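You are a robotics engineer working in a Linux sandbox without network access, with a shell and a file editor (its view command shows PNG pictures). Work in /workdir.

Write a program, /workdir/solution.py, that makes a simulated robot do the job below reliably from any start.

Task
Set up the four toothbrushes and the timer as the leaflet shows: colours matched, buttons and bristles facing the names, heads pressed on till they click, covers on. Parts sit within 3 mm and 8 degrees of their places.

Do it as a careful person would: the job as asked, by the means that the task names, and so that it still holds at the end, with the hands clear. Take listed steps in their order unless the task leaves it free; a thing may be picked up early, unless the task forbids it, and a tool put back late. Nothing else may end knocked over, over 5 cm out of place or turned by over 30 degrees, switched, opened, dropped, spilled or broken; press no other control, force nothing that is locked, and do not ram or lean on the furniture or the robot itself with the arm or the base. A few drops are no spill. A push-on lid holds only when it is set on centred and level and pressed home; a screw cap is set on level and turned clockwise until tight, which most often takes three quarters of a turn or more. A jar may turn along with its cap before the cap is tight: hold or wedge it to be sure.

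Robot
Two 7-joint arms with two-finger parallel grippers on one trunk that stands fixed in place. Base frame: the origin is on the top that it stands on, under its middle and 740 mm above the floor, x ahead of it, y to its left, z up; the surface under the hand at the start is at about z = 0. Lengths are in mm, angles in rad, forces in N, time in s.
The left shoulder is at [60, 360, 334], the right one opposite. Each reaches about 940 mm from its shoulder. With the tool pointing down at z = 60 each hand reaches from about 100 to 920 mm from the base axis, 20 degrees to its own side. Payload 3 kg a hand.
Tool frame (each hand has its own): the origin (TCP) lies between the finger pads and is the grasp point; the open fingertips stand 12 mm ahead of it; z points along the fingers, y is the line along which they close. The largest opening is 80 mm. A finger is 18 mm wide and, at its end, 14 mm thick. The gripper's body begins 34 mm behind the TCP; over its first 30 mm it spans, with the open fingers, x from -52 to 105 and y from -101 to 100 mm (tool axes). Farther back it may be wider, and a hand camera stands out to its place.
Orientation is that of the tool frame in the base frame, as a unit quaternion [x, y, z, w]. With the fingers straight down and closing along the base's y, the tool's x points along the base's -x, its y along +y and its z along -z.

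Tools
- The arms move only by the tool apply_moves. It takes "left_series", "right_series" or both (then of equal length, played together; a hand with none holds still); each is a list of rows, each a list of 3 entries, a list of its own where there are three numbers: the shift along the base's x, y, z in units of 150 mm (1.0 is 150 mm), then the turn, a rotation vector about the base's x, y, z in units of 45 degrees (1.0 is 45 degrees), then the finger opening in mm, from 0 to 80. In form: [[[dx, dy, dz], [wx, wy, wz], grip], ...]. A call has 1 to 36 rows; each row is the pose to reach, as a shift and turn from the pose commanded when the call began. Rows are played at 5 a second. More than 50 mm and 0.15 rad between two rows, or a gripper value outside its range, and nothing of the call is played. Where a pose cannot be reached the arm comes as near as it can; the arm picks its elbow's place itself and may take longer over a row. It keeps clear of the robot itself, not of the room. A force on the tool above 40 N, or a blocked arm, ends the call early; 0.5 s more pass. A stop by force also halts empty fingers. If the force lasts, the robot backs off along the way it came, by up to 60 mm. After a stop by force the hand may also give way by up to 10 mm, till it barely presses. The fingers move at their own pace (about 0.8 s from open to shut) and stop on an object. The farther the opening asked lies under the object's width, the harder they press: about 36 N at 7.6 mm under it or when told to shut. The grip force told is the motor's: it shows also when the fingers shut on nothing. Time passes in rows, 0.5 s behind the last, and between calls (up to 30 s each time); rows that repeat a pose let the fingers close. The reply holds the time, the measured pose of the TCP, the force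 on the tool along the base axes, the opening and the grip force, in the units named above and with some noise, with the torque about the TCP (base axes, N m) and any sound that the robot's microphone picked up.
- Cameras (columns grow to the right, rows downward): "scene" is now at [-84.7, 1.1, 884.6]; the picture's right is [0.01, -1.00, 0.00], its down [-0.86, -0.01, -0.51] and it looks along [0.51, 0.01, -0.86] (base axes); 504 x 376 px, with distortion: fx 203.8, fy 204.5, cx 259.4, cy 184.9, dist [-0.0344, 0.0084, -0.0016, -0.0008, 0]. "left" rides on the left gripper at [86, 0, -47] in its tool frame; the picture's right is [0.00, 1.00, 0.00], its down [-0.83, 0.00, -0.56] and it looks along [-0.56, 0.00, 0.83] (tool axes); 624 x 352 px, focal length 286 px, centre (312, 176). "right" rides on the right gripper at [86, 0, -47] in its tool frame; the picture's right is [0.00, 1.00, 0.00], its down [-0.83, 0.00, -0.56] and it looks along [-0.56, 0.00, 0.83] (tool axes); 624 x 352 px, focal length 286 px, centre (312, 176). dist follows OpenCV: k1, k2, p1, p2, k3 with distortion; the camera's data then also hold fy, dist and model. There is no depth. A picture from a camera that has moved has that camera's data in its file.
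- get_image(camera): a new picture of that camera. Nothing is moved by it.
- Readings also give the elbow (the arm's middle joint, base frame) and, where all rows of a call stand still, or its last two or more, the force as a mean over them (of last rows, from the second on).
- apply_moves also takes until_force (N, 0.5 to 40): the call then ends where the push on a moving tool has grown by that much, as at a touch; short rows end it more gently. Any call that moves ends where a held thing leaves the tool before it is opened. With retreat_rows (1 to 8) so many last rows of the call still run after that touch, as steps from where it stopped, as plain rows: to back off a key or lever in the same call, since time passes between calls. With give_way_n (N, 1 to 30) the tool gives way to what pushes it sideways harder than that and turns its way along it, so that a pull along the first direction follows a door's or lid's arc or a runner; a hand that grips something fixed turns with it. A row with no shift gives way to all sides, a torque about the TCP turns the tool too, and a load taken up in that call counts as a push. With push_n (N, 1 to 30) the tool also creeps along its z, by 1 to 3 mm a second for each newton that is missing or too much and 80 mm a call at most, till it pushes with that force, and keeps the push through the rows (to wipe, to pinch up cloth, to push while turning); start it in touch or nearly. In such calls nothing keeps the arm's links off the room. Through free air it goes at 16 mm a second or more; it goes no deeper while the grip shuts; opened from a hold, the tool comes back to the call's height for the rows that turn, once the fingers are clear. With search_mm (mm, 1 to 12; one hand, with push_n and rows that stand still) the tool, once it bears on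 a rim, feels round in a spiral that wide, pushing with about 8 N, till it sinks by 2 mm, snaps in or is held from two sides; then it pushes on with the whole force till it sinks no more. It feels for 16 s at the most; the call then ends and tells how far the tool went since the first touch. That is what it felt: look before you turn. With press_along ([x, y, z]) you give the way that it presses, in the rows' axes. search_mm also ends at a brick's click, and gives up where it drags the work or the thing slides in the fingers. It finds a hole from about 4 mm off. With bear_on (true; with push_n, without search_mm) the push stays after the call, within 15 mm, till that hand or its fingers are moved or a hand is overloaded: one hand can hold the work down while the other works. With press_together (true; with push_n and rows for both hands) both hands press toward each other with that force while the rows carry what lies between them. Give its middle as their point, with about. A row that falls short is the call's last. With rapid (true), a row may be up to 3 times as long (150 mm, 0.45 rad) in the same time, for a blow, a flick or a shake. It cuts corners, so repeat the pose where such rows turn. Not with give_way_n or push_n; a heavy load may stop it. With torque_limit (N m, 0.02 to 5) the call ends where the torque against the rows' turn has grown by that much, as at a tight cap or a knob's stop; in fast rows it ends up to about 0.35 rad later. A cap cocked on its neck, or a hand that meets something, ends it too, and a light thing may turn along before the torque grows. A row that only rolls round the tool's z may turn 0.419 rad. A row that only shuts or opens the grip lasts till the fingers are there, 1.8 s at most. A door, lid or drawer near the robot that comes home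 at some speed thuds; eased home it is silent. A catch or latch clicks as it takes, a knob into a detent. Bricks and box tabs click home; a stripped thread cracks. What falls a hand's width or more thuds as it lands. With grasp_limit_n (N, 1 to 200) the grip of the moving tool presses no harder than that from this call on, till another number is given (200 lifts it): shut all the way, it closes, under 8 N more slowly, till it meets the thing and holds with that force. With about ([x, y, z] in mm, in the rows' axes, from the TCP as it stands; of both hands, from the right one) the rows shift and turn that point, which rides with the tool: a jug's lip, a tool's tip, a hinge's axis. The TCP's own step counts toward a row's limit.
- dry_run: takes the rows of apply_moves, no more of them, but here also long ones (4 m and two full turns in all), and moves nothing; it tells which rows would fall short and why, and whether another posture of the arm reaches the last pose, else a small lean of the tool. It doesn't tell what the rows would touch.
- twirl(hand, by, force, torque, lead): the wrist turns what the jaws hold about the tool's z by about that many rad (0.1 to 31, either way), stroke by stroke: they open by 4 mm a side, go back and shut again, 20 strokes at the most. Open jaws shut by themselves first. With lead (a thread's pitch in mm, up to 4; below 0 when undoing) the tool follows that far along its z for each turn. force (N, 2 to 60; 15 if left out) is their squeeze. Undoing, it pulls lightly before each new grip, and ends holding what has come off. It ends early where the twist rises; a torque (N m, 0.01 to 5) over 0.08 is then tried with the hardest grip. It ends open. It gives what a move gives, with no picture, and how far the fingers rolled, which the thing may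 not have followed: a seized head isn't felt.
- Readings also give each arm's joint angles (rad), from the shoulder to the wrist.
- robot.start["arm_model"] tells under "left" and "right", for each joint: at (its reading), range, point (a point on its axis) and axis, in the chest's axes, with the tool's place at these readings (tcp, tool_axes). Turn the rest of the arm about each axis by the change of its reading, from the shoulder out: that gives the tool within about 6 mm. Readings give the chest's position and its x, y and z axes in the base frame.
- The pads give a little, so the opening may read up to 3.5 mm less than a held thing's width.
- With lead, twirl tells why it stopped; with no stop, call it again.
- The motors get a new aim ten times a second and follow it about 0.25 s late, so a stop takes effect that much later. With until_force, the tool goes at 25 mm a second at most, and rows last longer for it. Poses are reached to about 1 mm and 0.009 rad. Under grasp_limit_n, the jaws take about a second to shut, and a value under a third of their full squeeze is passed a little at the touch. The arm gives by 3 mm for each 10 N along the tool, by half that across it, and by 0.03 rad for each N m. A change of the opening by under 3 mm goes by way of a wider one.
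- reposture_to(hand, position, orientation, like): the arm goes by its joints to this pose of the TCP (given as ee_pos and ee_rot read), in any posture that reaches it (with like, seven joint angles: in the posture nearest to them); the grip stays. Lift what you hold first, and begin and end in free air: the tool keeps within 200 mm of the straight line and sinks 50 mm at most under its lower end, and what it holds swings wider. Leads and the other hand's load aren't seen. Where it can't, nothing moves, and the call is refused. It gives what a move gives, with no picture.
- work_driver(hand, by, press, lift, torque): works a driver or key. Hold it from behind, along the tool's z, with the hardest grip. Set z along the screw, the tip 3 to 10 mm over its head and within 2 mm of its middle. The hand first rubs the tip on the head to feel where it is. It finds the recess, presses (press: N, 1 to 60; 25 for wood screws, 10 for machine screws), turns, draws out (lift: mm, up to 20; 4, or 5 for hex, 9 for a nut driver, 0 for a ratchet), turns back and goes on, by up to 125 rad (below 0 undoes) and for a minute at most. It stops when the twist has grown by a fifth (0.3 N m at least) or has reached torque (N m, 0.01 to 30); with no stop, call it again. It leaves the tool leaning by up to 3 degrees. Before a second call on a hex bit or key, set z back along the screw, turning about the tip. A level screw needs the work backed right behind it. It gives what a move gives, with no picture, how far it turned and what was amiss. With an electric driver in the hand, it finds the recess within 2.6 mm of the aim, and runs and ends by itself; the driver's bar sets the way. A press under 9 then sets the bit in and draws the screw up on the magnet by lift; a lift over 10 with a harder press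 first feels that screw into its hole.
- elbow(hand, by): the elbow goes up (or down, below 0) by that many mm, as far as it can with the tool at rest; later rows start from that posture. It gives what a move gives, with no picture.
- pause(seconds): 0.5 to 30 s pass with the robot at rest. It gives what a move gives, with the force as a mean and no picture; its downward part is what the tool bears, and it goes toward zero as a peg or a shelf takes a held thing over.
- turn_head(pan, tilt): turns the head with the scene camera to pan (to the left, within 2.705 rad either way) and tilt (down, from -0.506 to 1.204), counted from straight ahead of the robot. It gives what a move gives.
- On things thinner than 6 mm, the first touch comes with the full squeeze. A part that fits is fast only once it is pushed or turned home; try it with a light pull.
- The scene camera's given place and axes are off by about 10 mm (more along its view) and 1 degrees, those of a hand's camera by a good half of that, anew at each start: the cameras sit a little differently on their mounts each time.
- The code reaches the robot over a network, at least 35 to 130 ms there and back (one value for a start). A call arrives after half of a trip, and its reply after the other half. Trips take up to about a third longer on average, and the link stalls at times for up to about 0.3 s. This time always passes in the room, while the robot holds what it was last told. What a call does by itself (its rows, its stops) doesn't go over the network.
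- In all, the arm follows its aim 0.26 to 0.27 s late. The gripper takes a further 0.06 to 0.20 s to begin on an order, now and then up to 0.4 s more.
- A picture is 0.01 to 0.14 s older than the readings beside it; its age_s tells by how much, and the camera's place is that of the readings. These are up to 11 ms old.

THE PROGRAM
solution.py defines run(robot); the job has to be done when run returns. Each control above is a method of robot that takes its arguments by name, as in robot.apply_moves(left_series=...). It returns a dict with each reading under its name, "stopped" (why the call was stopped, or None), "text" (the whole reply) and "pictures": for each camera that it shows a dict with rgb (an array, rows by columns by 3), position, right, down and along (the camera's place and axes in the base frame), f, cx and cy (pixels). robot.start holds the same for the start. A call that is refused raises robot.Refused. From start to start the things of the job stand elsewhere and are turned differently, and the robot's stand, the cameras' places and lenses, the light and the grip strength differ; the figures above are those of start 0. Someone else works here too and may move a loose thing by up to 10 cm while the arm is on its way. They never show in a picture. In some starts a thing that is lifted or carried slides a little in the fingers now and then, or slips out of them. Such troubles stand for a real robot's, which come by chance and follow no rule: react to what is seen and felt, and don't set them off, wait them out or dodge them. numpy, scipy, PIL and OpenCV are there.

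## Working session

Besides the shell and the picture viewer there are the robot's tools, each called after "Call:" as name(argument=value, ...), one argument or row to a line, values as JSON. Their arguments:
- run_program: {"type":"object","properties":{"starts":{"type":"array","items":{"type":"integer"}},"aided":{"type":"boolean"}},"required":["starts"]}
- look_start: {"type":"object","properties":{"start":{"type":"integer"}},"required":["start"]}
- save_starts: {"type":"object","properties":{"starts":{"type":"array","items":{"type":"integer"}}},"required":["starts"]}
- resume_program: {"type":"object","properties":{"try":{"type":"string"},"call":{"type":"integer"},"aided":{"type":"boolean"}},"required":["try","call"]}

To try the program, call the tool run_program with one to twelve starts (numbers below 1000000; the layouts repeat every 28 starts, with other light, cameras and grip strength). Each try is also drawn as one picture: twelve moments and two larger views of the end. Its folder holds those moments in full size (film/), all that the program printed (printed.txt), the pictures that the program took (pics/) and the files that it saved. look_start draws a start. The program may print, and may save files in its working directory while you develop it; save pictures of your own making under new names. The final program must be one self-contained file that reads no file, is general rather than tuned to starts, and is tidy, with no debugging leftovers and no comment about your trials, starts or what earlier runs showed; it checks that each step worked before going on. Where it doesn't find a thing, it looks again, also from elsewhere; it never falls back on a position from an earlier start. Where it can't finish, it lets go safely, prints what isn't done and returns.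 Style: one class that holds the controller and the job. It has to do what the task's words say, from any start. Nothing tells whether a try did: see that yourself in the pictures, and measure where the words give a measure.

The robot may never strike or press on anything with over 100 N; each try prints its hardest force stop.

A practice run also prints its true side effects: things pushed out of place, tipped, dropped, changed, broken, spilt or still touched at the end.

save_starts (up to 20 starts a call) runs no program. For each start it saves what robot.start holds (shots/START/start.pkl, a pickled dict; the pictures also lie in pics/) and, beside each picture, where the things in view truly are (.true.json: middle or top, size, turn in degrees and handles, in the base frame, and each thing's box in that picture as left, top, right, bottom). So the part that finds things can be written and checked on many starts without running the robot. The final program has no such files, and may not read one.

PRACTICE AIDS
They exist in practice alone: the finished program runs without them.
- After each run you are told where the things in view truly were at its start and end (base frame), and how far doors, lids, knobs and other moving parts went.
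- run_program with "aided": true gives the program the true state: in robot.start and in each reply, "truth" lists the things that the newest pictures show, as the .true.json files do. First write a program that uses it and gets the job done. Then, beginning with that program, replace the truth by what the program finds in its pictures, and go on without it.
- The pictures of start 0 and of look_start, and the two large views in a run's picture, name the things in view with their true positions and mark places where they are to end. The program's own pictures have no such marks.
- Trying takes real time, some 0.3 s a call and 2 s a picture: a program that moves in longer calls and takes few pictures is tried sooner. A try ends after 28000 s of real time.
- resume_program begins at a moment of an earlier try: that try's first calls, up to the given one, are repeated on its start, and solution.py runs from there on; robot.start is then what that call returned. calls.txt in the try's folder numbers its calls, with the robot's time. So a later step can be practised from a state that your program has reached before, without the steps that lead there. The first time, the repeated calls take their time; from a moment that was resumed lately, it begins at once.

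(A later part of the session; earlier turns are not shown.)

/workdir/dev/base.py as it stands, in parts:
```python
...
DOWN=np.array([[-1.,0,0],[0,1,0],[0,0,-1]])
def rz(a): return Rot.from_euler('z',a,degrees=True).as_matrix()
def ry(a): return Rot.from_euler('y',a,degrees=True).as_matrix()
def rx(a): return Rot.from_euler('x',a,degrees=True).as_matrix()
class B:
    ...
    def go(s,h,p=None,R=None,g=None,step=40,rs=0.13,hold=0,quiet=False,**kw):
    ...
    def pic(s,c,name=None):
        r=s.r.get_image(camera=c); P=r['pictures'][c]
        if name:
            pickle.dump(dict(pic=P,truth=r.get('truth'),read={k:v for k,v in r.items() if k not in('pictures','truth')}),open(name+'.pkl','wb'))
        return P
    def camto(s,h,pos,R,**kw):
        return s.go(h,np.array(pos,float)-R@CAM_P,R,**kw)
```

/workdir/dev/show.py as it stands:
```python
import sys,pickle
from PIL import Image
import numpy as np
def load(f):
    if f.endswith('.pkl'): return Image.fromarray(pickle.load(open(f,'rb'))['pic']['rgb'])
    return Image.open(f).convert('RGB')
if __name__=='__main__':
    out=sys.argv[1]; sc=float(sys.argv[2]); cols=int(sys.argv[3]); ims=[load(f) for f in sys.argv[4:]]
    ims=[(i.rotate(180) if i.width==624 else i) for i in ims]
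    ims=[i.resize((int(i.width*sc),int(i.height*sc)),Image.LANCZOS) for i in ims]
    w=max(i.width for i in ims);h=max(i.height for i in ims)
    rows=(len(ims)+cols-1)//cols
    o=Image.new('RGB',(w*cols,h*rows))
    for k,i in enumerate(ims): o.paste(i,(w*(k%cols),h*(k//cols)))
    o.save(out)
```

View /tmp/a.png

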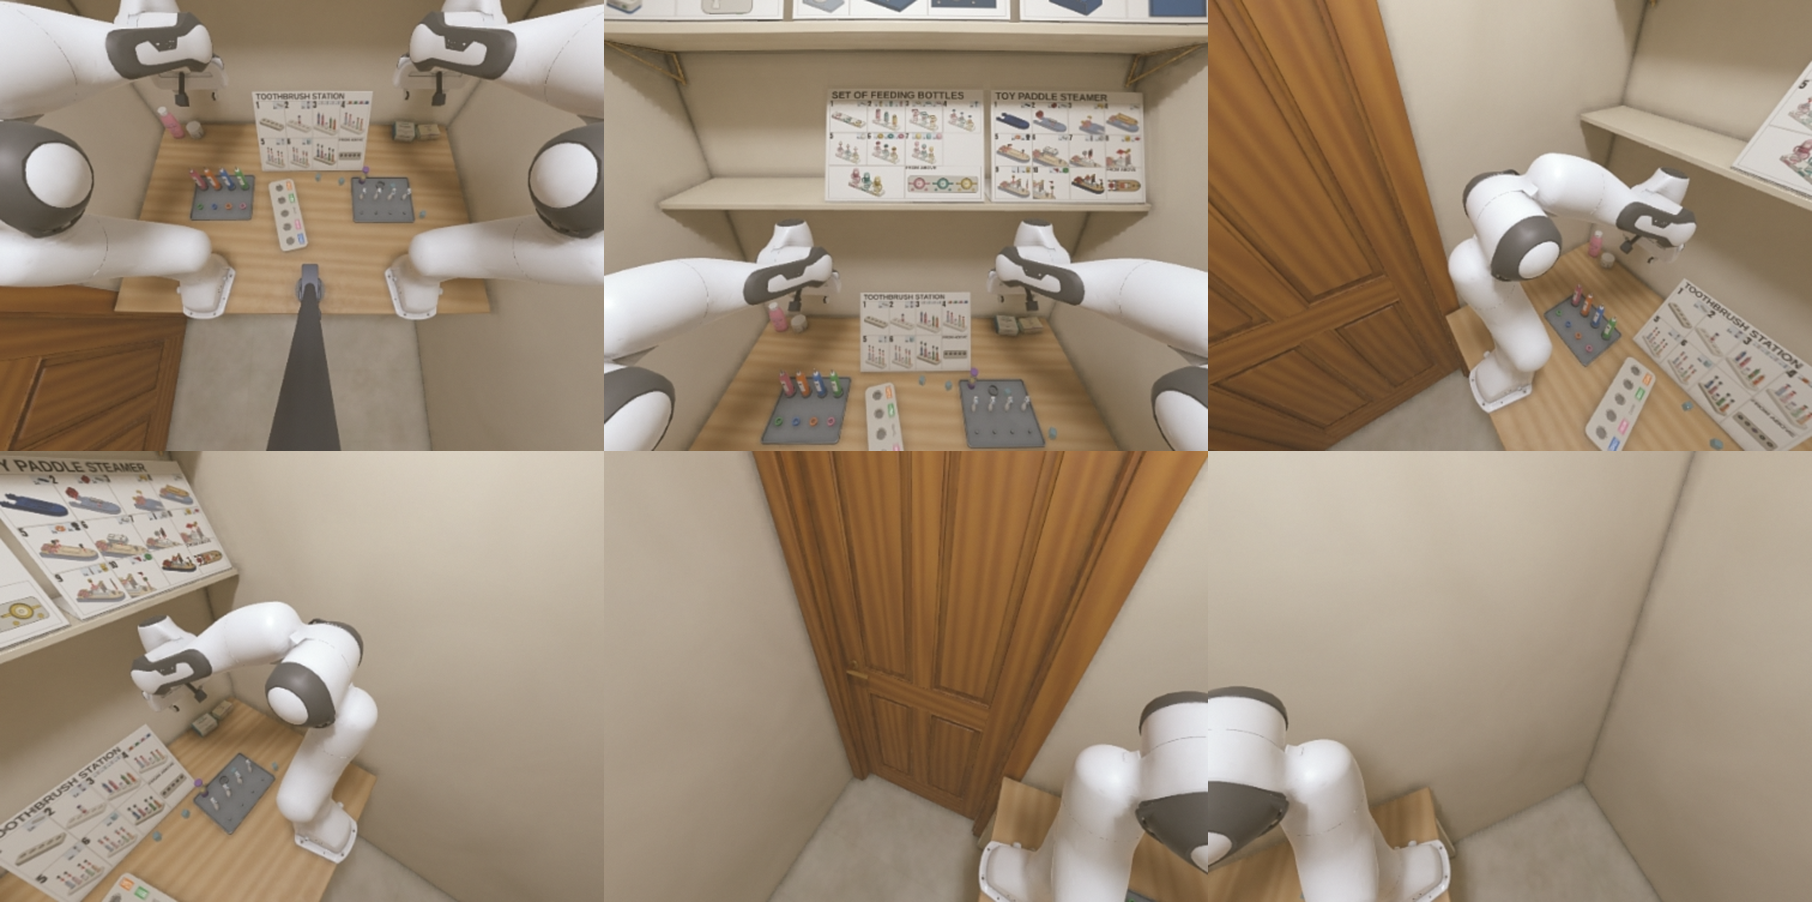

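View /tmp/b.png

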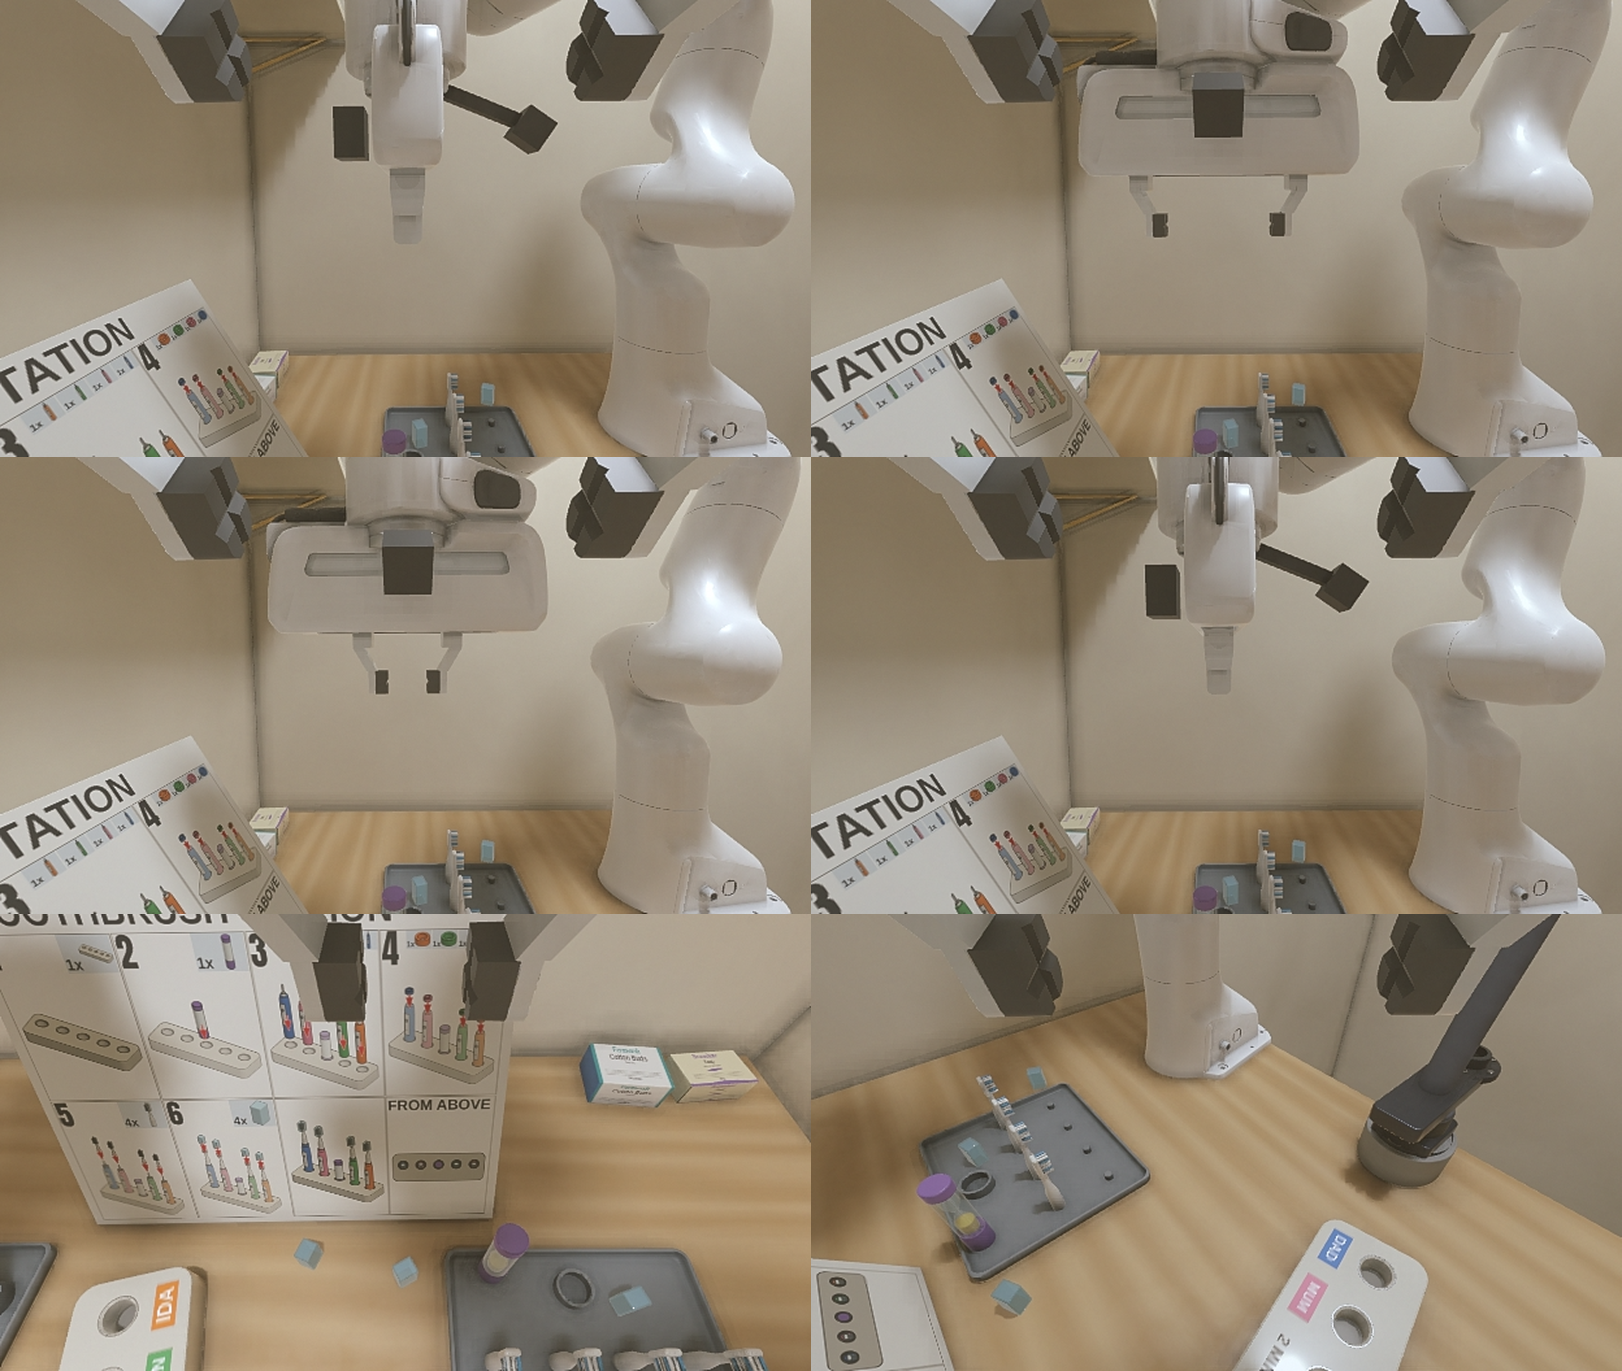

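```bash
cd /workdir; cat > dev/geo.py <<'EOF'
import numpy as np, pickle, cv2
def L(f): return pickle.load(open(f,'rb'))
def ray(P,u,v):
    if 'dist' in P:
        K=np.array([[P['f'],0,P['cx']],[0,P['fy'],P['cy']],[0,0,1]])
        x,y=cv2.undistortPoints(np.array([[[u,v]]],float),K,np.array(P['dist']))[0,0]
    else: x,y=(u-P['cx'])/P['f'],(v-P['cy'])/P['f']
    return np.array(P['position']),x*np.array(P['right'])+y*np.array(P['down'])+np.array(P['along'])
def hit(P,u,v,val=0,ax=2):
    o,d=ray(P,u,v); return np.round(o+d*(val-o[ax])/d[ax],1)
def proj(P,X):
    d=np.asarray(X,float)-P['position']; z=d@P['along']
    return np.stack([P['cx']+P['f']*(d@P['right'])/z,P['cy']+P['f']*(d@P['down'])/z],-1)
EOF
python3 -c "
import sys; sys.path.insert(0,'dev')
from geo import *
R='runs/005_start0/'
P=L(R+'room0.pkl')['pic']; print(P['position'])
for n,(u,v) in dict(fl=(115,311),fr=(492,314),bl=(165,122),br=(448,127),post=(310,288),lb=(222,268),rb=(395,272)).items(): print(n,hit(P,u/1.2,v/1.2))
print('floor',hit(P,186/1.2,320/1.2,-740),hit(P,416/1.2,322/1.2,-740),hit(P,430/1.2,448/1.2,-740))
P=L(R+'room1.pkl')['pic']; print(P['position'])
for u,v in [(662,207),(1148,208),(707,178)]:
  for y in (650,700): print(hit(P,(u-604)/1.2,v/1.2,y if u<900 else -y,1))
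P=L(R+'hand1.pkl')['pic']
def h(u,v,y=-130): return hit(P,623-(u-811)/1.3,351-v/1.3,y,1)-[420,-130,330]
for n,uv in dict(tipL=(1153,237),tipLin=(1168,237),padtop=(1168,213),crank=(1130,192),base=(1130,176),basein=(1147,176),bodyL=(1080,172),bodyTop=(1085,70),flange=(1163,60)).items(): print(n,h(*uv))
P=L(R+'hand0.pkl')['pic']
def h(u,v,y=-130): return hit(P,623-(u)/1.3,351-v/1.3,y,1)-[420,-130,330]
for n,uv in dict(box1=(333,107),box2=(336,158),box3=(367,160),cam1=(531,104),cam2=(557,122),cam3=(535,152),cam4=(504,136),br=(447,88),br2=(445,104),fl1=(346,65),fl2=(465,65)).items(): print(n,h(*uv,-120))
for n,uv in dict(b1=(374,160),b2=(442,160)).items(): print(n,h(*uv,-35))
"
python3 - <<'EOF'
import pickle
for s in range(0,28,3):
    d=pickle.load(open(f'/workdir/shots/{s}/start.pkl','rb'))
    print(s,d['left_ee_pos'],d['right_ee_pos'],d['chest position'],[(c,p['rgb'].shape,p['f'],p['cx'],p['cy'],'dist' in p) for c,p in d['pictures'].items()])
EOF
```

```text
[-98.6  -0.  873.1]
fl [-85.8 671.1   0. ]
fr [ -95.8 -616.6    0. ]
bl [734.6 676.    0. ]
br [ 705.4 -627.4    0. ]
post [-4.7  4.4  0. ]
lb [ 64.2 320.2   0. ]
rb [  49.6 -299.     0. ]
floor [-121.8  775.9 -740. ] [-133.2 -647.3 -740. ] [-763.3 -634.2 -740. ]
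[-55.9  -0.  933.4]
[498.6 650.  671.9]
[541.3 700.  651.8]
[ 544.4 -650.   647.3]
[ 590.5 -700.   625.3]
[666.2 650.  692.6]
[721.8 700.  674.1]
tipL [ 49.1   0.  -17.9]
tipLin [ 37.2   0.  -17.9]
padtop [37.   0.   1.2]
crank [66.5  0.  17.6]
base [66.2  0.  30. ]
basein [52.9  0.  30. ]
bodyL [105.    0.   33.2]
bodyTop [ 98.4   0.  109.7]
flange [ 39.2   0.  117. ]
box1 [52.2 10.  80.6]
box2 [50.7 10.  43.4]
box3 [27.6 10.  41.9]
cam1 [-94.2  10.   82.5]
cam2 [-113.9   10.    69.4]
cam3 [-98.3  10.   47.5]
cam4 [-74.8  10.   59.3]
br [-32.   10.   94.1]
br2 [-30.6  10.   82.6]
fl1 [ 42.1  10.  110.5]
fl2 [-45.   10.  110.3]
b1 [15.7 95.  34.9]
b2 [-19.9  95.   34.8]
0 [498.7, 344.5, 294.8] [642.0, -106.5, 318.1] [-0.0, 0.2, 333.9] [('scene', (376, 504, 3), 203.8, 259.4, 184.9, True), ('right', (352, 624, 3), 286.1, 312.0, 176.0, False), ('left', (352, 624, 3), 286.1, 312.0, 176.0, False)]
3 [548.5, 175.1, 355.2] [526.1, -334.4, 290.3] [0.1, 0.3, 333.8] [('scene', (376, 504, 3), 241.9, 259.4, 184.9, True), ('right', (352, 624, 3), 286.1, 312.0, 176.0, False), ('left', (352, 624, 3), 286.1, 312.0, 176.0, False)]
6 [572.3, 318.7, 288.3] [500.3, -247.0, 275.4] [-0.1, 0.1, 334.0] [('scene', (376, 504, 3), 243.8, 259.4, 184.9, True), ('right', (352, 624, 3), 286.1, 312.0, 176.0, False), ('left', (352, 624, 3), 286.1, 312.0, 176.0, False)]
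9 [585.0, 197.6, 303.8] [444.4, -324.1, 273.7] [-0.0, 0.1, 334.1] [('scene', (376, 504, 3), 222.8, 259.4, 184.9, True), ('right', (352, 624, 3), 286.1, 312.0, 176.0, False), ('left', (352, 624, 3), 286.1, 312.0, 176.0, False)]
12 [429.6, 359.0, 345.4] [553.1, -85.4, 341.4] [0.1, -0.1, 333.9] [('scene', (376, 504, 3), 233.8, 259.4, 184.9, True), ('right', (352, 624, 3), 286.1, 312.0, 176.0, False), ('left', (352, 624, 3), 286.1, 312.0, 176.0, False)]
15 [609.4, 235.8, 299.5] [512.2, -279.7, 247.6] [0.1, 0.0, 333.9] [('scene', (376, 504, 3), 235.6, 259.4, 184.9, True), ('right', (352, 624, 3), 286.1, 312.0, 176.0, False), ('left', (352, 624, 3), 286.1, 312.0, 176.0, False)]
18 [645.0, 94.3, 276.2] [409.8, -338.4, 296.0] [-0.1, -0.1, 333.9] [('scene', (376, 504, 3), 232.9, 259.4, 184.9, True), ('right', (352, 624, 3), 286.1, 312.0, 176.0, False), ('left', (352, 624, 3), 286.1, 312.0, 176.0, False)]
21 [511.1, 419.2, 339.2] [623.6, -106.6, 328.7] [0.1, -0.2, 334.0] [('scene', (376, 504, 3), 223.8, 259.4, 184.9, True), ('right', (352, 624, 3), 286.1, 312.0, 176.0, False), ('left', (352, 624, 3), 286.1, 312.0, 176.0, False)]
24 [626.9, 261.1, 339.9] [517.4, -241.1, 265.0] [-0.1, 0.1, 334.1] [('scene', (376, 504, 3), 225.1, 259.4, 184.9, True), ('right', (352, 624, 3), 286.1, 312.0, 176.0, False), ('left', (352, 624, 3), 286.1, 312.0, 176.0, False)]
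27 [635.1, 211.5, 277.8] [487.5, -210.2, 333.2] [-0.0, -0.1, 333.9] [('scene', (376, 504, 3), 249.6, 259.4, 184.9, True), ('right', (352, 624, 3), 286.1, 312.0, 176.0, False), ('left', (352, 624, 3), 286.1, 312.0, 176.0, False)]
```

```bash
cd /workdir; cat > dev/e3.py <<'EOF'
def run(robot):
    b=B(robot)
    b.go('right',[500,-330,300]); b.go('left',[500,330,300])
    VR=rz(-90)@ry(-30)@DOWN
    def view():
        b.camto('left',[400,40,275],VR)
    def show(name,g):
        b.go('right',b.p['right']*[1,1,0]+[0,0,200]); b.go('right',[400,-160,260],DOWN)
        view()
        b.pic('right',name+'_own')
        b.go('right',[400,-110,260]); b.pic('left',name+'_0')
        b.go('right',[400,-160,260]); b.go('right',R=rz(-90)@DOWN); b.go('right',[400,-90,250]); b.pic('left',name+'_1')
        b.go('right',[400,-130,230],rx(70)@rz(-90)@DOWN); b.pic('left',name+'_2')
        b.go('right',[400,-160,260],rz(-90)@DOWN); b.go('right',R=DOWN)
    def pick(p,R,g0,name):
        b.go('right',[p[0],p[1],200],R,g=g0); b.go('right',np.array(p)+[0,0,45]); b.pic('right',name+'_pre')
        b.go('right',p,step=15,hold=2,until_force=10); b.pic('right',name+'_at')
        b.go('right',g=0,hold=5); 
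        b.go('right',np.array(p)+[0,0,30],step=8); 
    def back(p,R,g0):
        b.go('right',[p[0],p[1],200],R); b.go('right',np.array(p)+[0,0,30],hold=2);b.go('right',p,step=5,until_force=8); b.go('right',g=g0,hold=3); b.go('right',[p[0],p[1],200])
    p=[355,-201,76]; pick(p,DOWN,30,'head'); show('head',0); back(p,DOWN,30)
    p=[435,-210,85]; pick(p,DOWN,45,'timer'); show('timer',0); back(p,DOWN,45)
    p=[404,-329,27]; R=rz(18-90)@DOWN; R=rz(-72)@DOWN
    p=[431,-126,23]; R=rz(-61)@DOWN; pick(p,R,35,'cover'); show('cover',0); back(p,R,35)
EOF
cat dev/base.py dev/e3.py > solution.py
```

```text
(no output)
```

Call:
run_program(
  starts=[0],
)

```text
start 0: the program ran to its end; ended at 112 s after 80 calls; force stops 4, the hardest at 60 N; side effects: none; picture: runs/006_start0/film.png
truly, at the start (base frame, mm): stone toothbrush stand middle [284.0, 88.0, 15.0], turned 13.0 degrees; blue toothbrush handle middle [407.0, 321.0, 78.0], turned -89.0 degrees; bristle cover middle [431.0, -126.0, 15.0], turned -151.0 degrees; pink toothbrush handle middle [405.0, 433.0, 78.0], turned -89.0 degrees; bristle cover middle [404.0, -329.0, 19.0], turned 18.0 degrees; green toothbrush handle middle [407.0, 266.0, 78.0], turned -89.0 degrees; bristle cover middle [449.0, -31.0, 15.0], turned 69.0 degrees; orange toothbrush handle middle [406.0, 377.0, 78.0], turned -89.0 degrees; bristle cover middle [286.0, -434.0, 15.0], turned 68.0 degrees; sand timer middle [435.0, -210.0, 51.0], turned -92.0 degrees; brush head middle [355.0, -201.0, 44.0], turned -90.0 degrees; brush head middle [355.0, -257.0, 44.0], turned -90.0 degrees; brush head middle [355.0, -313.0, 44.0], turned -90.0 degrees; brush head middle [355.0, -369.0, 44.0], turned -90.0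 degrees; toothbrush leaflet middle [583.0, -7.0, 133.0], turned -89.0 degrees; handle tray middle [361.0, 349.0, 10.0], turned -89.0 degrees
truly, at the end (base frame, mm): stone toothbrush stand middle [284.0, 88.0, 15.0], turned 13.0 degrees; blue toothbrush handle middle [407.0, 321.0, 78.0], turned -89.0 degrees; bristle cover middle [431.0, -127.0, 15.0], turned -152.0 degrees; pink toothbrush handle middle [405.0, 433.0, 78.0], turned -89.0 degrees; bristle cover middle [404.0, -329.0, 19.0], turned 18.0 degrees; green toothbrush handle middle [407.0, 266.0, 78.0], turned -89.0 degrees; bristle cover middle [449.0, -31.0, 15.0], turned 69.0 degrees; orange toothbrush handle middle [406.0, 377.0, 78.0], turned -89.0 degrees; bristle cover middle [286.0, -434.0, 15.0], turned 68.0 degrees; sand timer middle [435.0, -210.0, 51.0], turned -92.0 degrees; brush head middle [356.0, -228.0, 44.0], turned -90.0 degrees; brush head middle [355.0, -256.0, 44.0], turned -90.0 degrees; brush head middle [355.0, -313.0, 44.0], turned -90.0 degrees; brush head middle [355.0, -369.0, 44.0], turned -90.0 degrees; toothbrush leaflet middle [584.0, -7.0, 133.0], turned -89.0 degrees; brush head tray middle [355.0, -285.0, 10.0], turned -90.0 degrees
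 -0.314, 0.15, 2.62, 0.145, 0.798, 0.506]
right t 89.7 pos [ 397.4 -160.7  259. ] err [-2.6 -0.7 -1. ] rot [-0.    0.23  0.11] F [1.1, -0.3, 0.1] T [0.01, 0.01, 0.0] open 16.2 36.1 q [0.408, -0.375, 0.126, 2.667, 0.065, 0.852, 0.482]
right t 92.8 pos [ 400.  -160.3  260. ] err [ 0.  -0.3  0. ] rot [-0.08  0.08  0.16] F [0.6, 0.0, -0.1] T [0.01, 0.02, 0.04] open 16.2 36.3 q [0.145, -0.394, 0.393, 2.653, 0.194, 0.867, 1.95]
STOP stopped in row 2 (left hand): the force on the tool passed its limit at 44 N (the readings are from after the stop) (hand on the other arm); the commanded pose is now the measured one
right t 94.0 pos [ 401.4 -106.3  248.5] err [  1.4 -16.3  -1.5] rot [2.92 0.49 0.32] F [0.4, 0.0, -0.2] T [-0.03, -0.01, 0.01] open 16.2 35.8 q [0.045, -0.307, 0.586, 2.588, 0.3, 0.812, 1.97]
right t 96.7 pos [ 400.6 -131.3  230.1] err [ 0.6 -1.3  0.1] rot [ 0.48  0.14 -0.2 ] F [1.0, 0.6, -0.3] T [0.0, -0.02, 0.02] open 16.2 36.0 q [0.223, -0.154, -0.024, 2.765, 1.56, 1.175, 0.571]
right t 99.3 pos [ 400.1 -161.6  260.1] err [ 0.1 -1.6  0.1] rot [ 0.32  0.   -0.4 ] F [0.0, 0.6, 0.1] T [-0.02, 0.0, -0.01] open 16.2 35.6 q [-0.003, -0.426, 0.538, 2.655, 0.284, 0.878, 1.887]
right t 102.6 pos [ 400.1 -160.9  260. ] err [ 0.1 -0.9  0. ] rot [ 0.    0.46 -0.69] F [0.2, 0.1, -0.7] T [0.0, -0.01, 0.01] open 16.2 35.9 q [0.255, -0.379, 0.279, 2.655, 0.138, 0.864, 0.435]
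right t 105.0 pos [ 431.2 -126.7  199.4] err [ 0.2 -0.7 -0.6] rot [ 0.17  0.3  -0.08] F [-0.3, -0.1, 0.3] T [0.02, 0.01, 0.01] open 16.2 35.9 q [0.093, -0.12, 0.475, 2.58, 0.098, 0.674, 1.555]
right t 106.8 pos [ 430.2 -127.2   53.6] err [-0.8 -1.2  0.6] rot [ 0.27  0.24 -0.02] F [0.2, -0.2, 0.9] T [-0.03, 0.01, 0.01] open 16.2 35.7 q [0.215, 0.319, 0.283, 2.574, -0.307, 0.274, 1.847]
STOP stopped in row 6 (right hand): the force on the tool changed by as much as was asked; the commanded pose now lies on the row's line, as far along as the tool got
right t 108.9 pos [ 430.3 -126.5   24.3] err [-0.7 -0.5  1.3] rot [ 0.27  0.24 -0.49] F [-1.3, -0.3, 0.9] T [-0.01, -0.01, 0.0] open 16.2 35.9 q [0.417, 0.401, 0.105, 2.555, -0.187, 0.194, 1.77]
right t 110.7 pos [ 430.3 -126.5   24.3] err [0. 0. 0.] rot [0. 0. 0.] F [-1.4, 0.1, 0.6] T [0.01, -0.03, 0.0] open 35.6 0.1 q [0.417, 0.401, 0.105, 2.555, -0.187, 0.192, 1.77]
right t 112.2 pos [ 431.8 -125.8  199.1] err [ 0.8  0.2 -0.9] rot [0. 0. 0.] F [0.5, -0.1, -1.3] T [-0.03, 0.03, 0.0] open 35.6 0.0 q [0.339, -0.106, 0.225, 2.578, 0.047, 0.668, 1.599]
```

```bash
cd /workdir; R=runs/006_start0; cut -c1-210 $R/printed.txt | grep -n -B1 -A1 -E "STOP|open (1[0-9]|2[0-9]|[0-9])\.[0-9] 3" | sed 's/ q .*//' | head -40; for n in head timer cover; do python3 dev/show.py /tmp/$n.png 1.45 2 $R/${n}_{pre,at,own,0,1,2}.pkl; done
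```

```text
5-right t 8.3 pos [ 355.6 -199.8   75.5] err [ 0.6  1.2 -0.5] rot [ 0.    0.11 -0.11] F [-1.0, 0.5, -0.1] T [-0.02, 0.0, -0.01] open 29.7 0.1
6:right t 10.6 pos [ 355.6 -199.9   75.5] err [ 0.6  1.1 -0.5] rot [ 0.    0.11 -0.11] F [-0.5, -0.6, -0.5] T [-0.04, -0.03, 0.0] open 11.5 36.4
7:right t 12.0 pos [ 355.5 -200.3  106. ] err [0.5 0.7 0. ] rot [ 0.    0.11 -0.11] F [0.1, 0.2, -0.6] T [-0.04, 0.02, 0.02] open 11.5 36.1
8:right t 13.1 pos [ 355.6 -199.4  199.8] err [ 0.6  1.6 -0.2] rot [ 0.11  0.11 -0.11] F [-0.3, -0.1, -0.3] T [0.0, 0.03, 0.01] open 11.5 36.0
9:right t 14.3 pos [ 401.1 -158.7  259.1] err [ 1.1  1.3 -0.9] rot [ 0.    0.11 -0.11] F [0.2, 0.2, -0.5] T [-0.02, 0.02, -0.01] open 11.5 35.9
10-left t 17.6 pos [406.5 -50.4 280.6] err [6.5 7.6 3.3] rot [-3.03  0.32  0.58] F [9.9, 29.6, 3.3] T [-2.04, 0.51, -0.09] open 79.8 0.0
11:STOP stopped in row 2 (left hand): the force on the tool passed its limit at 60 N (the readings are from after the stop) (hand on the other arm); the commanded pose is now the measured one
12:right t 19.6 pos [ 399.6 -161.5  255.5] err [ -0.4 -51.5  -4.5] rot [ 4.47 -0.8   0.69] F [-0.4, 0.6, 0.0] T [-0.08, -0.08, -0.01] open 11.5 35.5
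13:right t 20.4 pos [ 400.2 -160.6  259.3] err [ 0.2 -0.6 -0.7] rot [0.23 0.   0.  ] F [0.5, -2.1, -1.7] T [0.07, 0.06, -0.02] open 11.5 35.9
14:right t 23.6 pos [ 400.3 -159.7  259.8] err [ 0.3  0.3 -0.2] rot [-0.08 -0.24 -0.08] F [-0.3, -0.1, 0.5] T [-0.03, 0.0, -0.01] open 11.5 35.4
15:right t 24.6 pos [ 403.2 -128.3  253.9] err [  3.2 -38.3   3.9] rot [ 4.22  0.   -0.24] F [2.3, -35.0, 1.5] T [2.67, 0.21, 0.19] open 11.5 35.6
16:right t 27.2 pos [ 400.2 -157.8  234. ] err [  0.2 -27.8   4. ] rot [-0.04 -0.15 -0.21] F [-0.4, 0.6, -0.3] T [0.0, -0.02, -0.01] open 11.5 36.6
17:right t 29.9 pos [ 400.3 -187.5  264.8] err [  0.3 -27.5   4.8] rot [-0.16 -0.49 -0.16] F [-0.1, -0.2, -0.7] T [-0.04, -0.01, 0.02] open 11.5 35.5
18:right t 33.1 pos [ 400.1 -187.5  265.4] err [  0.1 -27.5   5.4] rot [ 0.46 -0.11 -0.34] F [-0.1, 1.1, 0.3] T [-0.02, 0.02, 0.02] open 11.5 36.3
19:right t 34.2 pos [ 355.9 -227.9  204.8] err [  0.9 -26.9   4.8] rot [ 0.46 -0.11 -0.46] F [-0.2, 0.5, 0.5] T [0.0, -0.02, -0.01] open 11.5 35.6
20:right t 35.8 pos [ 358.3 -227.6  111.2] err [  3.3 -26.6   5.2] rot [ 0.46 -0.23  0.  ] F [-0.4, 0.0, 0.4] T [-0.01, -0.03, -0.04] open 11.5 35.6
21:right t 37.6 pos [ 356.2 -228.4   81.1] err [  1.2 -27.4   5.1] rot [ 0.46 -0.23  0.  ] F [-0.5, 0.0, -1.0] T [-0.01, 0.02, 0.03] open 11.5 35.6
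22-right t 39.2 pos [ 356.2 -228.5   81.1] err [  1.2 -27.5   5.1] rot [ 0.46 -0.23  0.  ] F [-0.1, 0.0, 0.5] T [-0.02, 0.0, 0.02] open 29.5 0.1
--
25-right t 42.7 pos [ 435.8 -237.2  133.5] err [  0.8 -27.2   3.5] rot [ 0.46 -0.11  0.  ] F [-0.3, 0.5, -0.9] T [0.0, 0.0, 0.04] open 44.5 0.0
26:STOP stopped in row 3 (right hand): the force on the tool changed by as much as was asked; the commanded pose now lies on the row's line, as far along as the tool got
27-right t 44.9 pos [ 436.4 -238.   110. ] err [  1.4 -28.   25. ] rot [ 0.46 -0.11  0.  ] F [1.6, 1.0, 2.1] T [0.08, 0.03, -0.02] open 44.5 0.0
--
32-left t 51.6 pos [408.  -45.1 285.4] err [ 8.  12.9  8.1] rot [-5.74  0.17  0.63] F [-3.3, 9.8, 6.4] T [-0.8, -0.12, -0.11] open 79.8 0.0
33:STOP stopped in row 2 (left hand): the force on the tool passed its limit at 58 N (the readings are from after the stop) (hand on the other arm); the commanded pose is now the measured one
34-right t 52.7 pos [ 401.  -148.1  255.2] err [  1.  -38.1  -4.8] rot [ 3.67  1.26 -1.95] F [-0.5, -0.2, 0.2] T [-0.02, 0.01, -0.02] open 0.0 27.8
--
36-right t 56.5 pos [ 400.6 -160.4  260.3] err [ 0.6 -0.4  0.3] rot [-0.16  0.81 -0.16] F [-0.1, -0.3, 0.0] T [0.02, 0.04, 0.02] open 0.0 28.4
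37:STOP stopped in row 2 (left hand): the force on the tool passed its limit at 50 N (the readings are from after the stop) (hand on the other arm); the commanded pose is now the measured one
38-right t 57.6 pos [ 402.2 -119.5  252.1] err [  2.2 -29.5   2.1] rot [ 3.08  1.3  -0.32] F [0.1, -0.3, 0.0] T [-0.03, -0.02, -0.02] open 0.0 27.9
--
43-right t 68.6 pos [ 435.2 -212.1  115.1] err [ 0.2 -2.1  0.1] rot [ 0.23 -1.26 -0.23] F [1.0, 0.9, -0.1] T [-0.01, 0.03, 0.02] open 0.0 28.1
44:STOP stopped in row 3 (right hand): the force on the tool changed by as much as was asked; the commanded pose now lies on the row's line, as far along as the tool got
45-right t 69.8 pos [ 435.1 -211.3  110.4] err [ 0.1 -1.3 25.4] rot [ 0.23 -1.26 -0.23] F [-0.4, 0.5, 0.6] T [-0.01, 0.03, -0.02] open 0.0 28.4
--
49-right t 76.8 pos [ 430.8 -126.9   66.8] err [-0.2 -0.9 -1.2] rot [-0.1   0.06 -0.02] F [-0.3, 0.2, 0.1] T [-0.01, -0.02, -0.03] open 34.9 0.0
50:STOP stopped in row 4 (right hand): the force on the tool changed by as much as was asked; the commanded pose now lies on the row's line, as far along as the tool got
51-right t 79.4 pos [ 431.8 -124.3   24.2] err [0.8 1.7 1.2] rot [-0.1   0.06  0.07] F [-0.1, -0.5, -0.2] T [-0.03, 0.0, -0.02] open 34.9 0.0
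52:right t 81.7 pos [ 431.8 -124.3   24.2] err [0. 0. 0.] rot [0. 0. 0.] F [0.1, 0.8, 0.6] T [-0.01, 0.02, 0.0] open 16.2 37.2
53:right t 83.0 pos [ 431.  -125.9   53.2] err [0.  0.1 0.2] rot [0. 0. 0.] F [0.1, -0.2, 0.4] T [0.03, 0.03, 0.0] open 16.2 35.6
```

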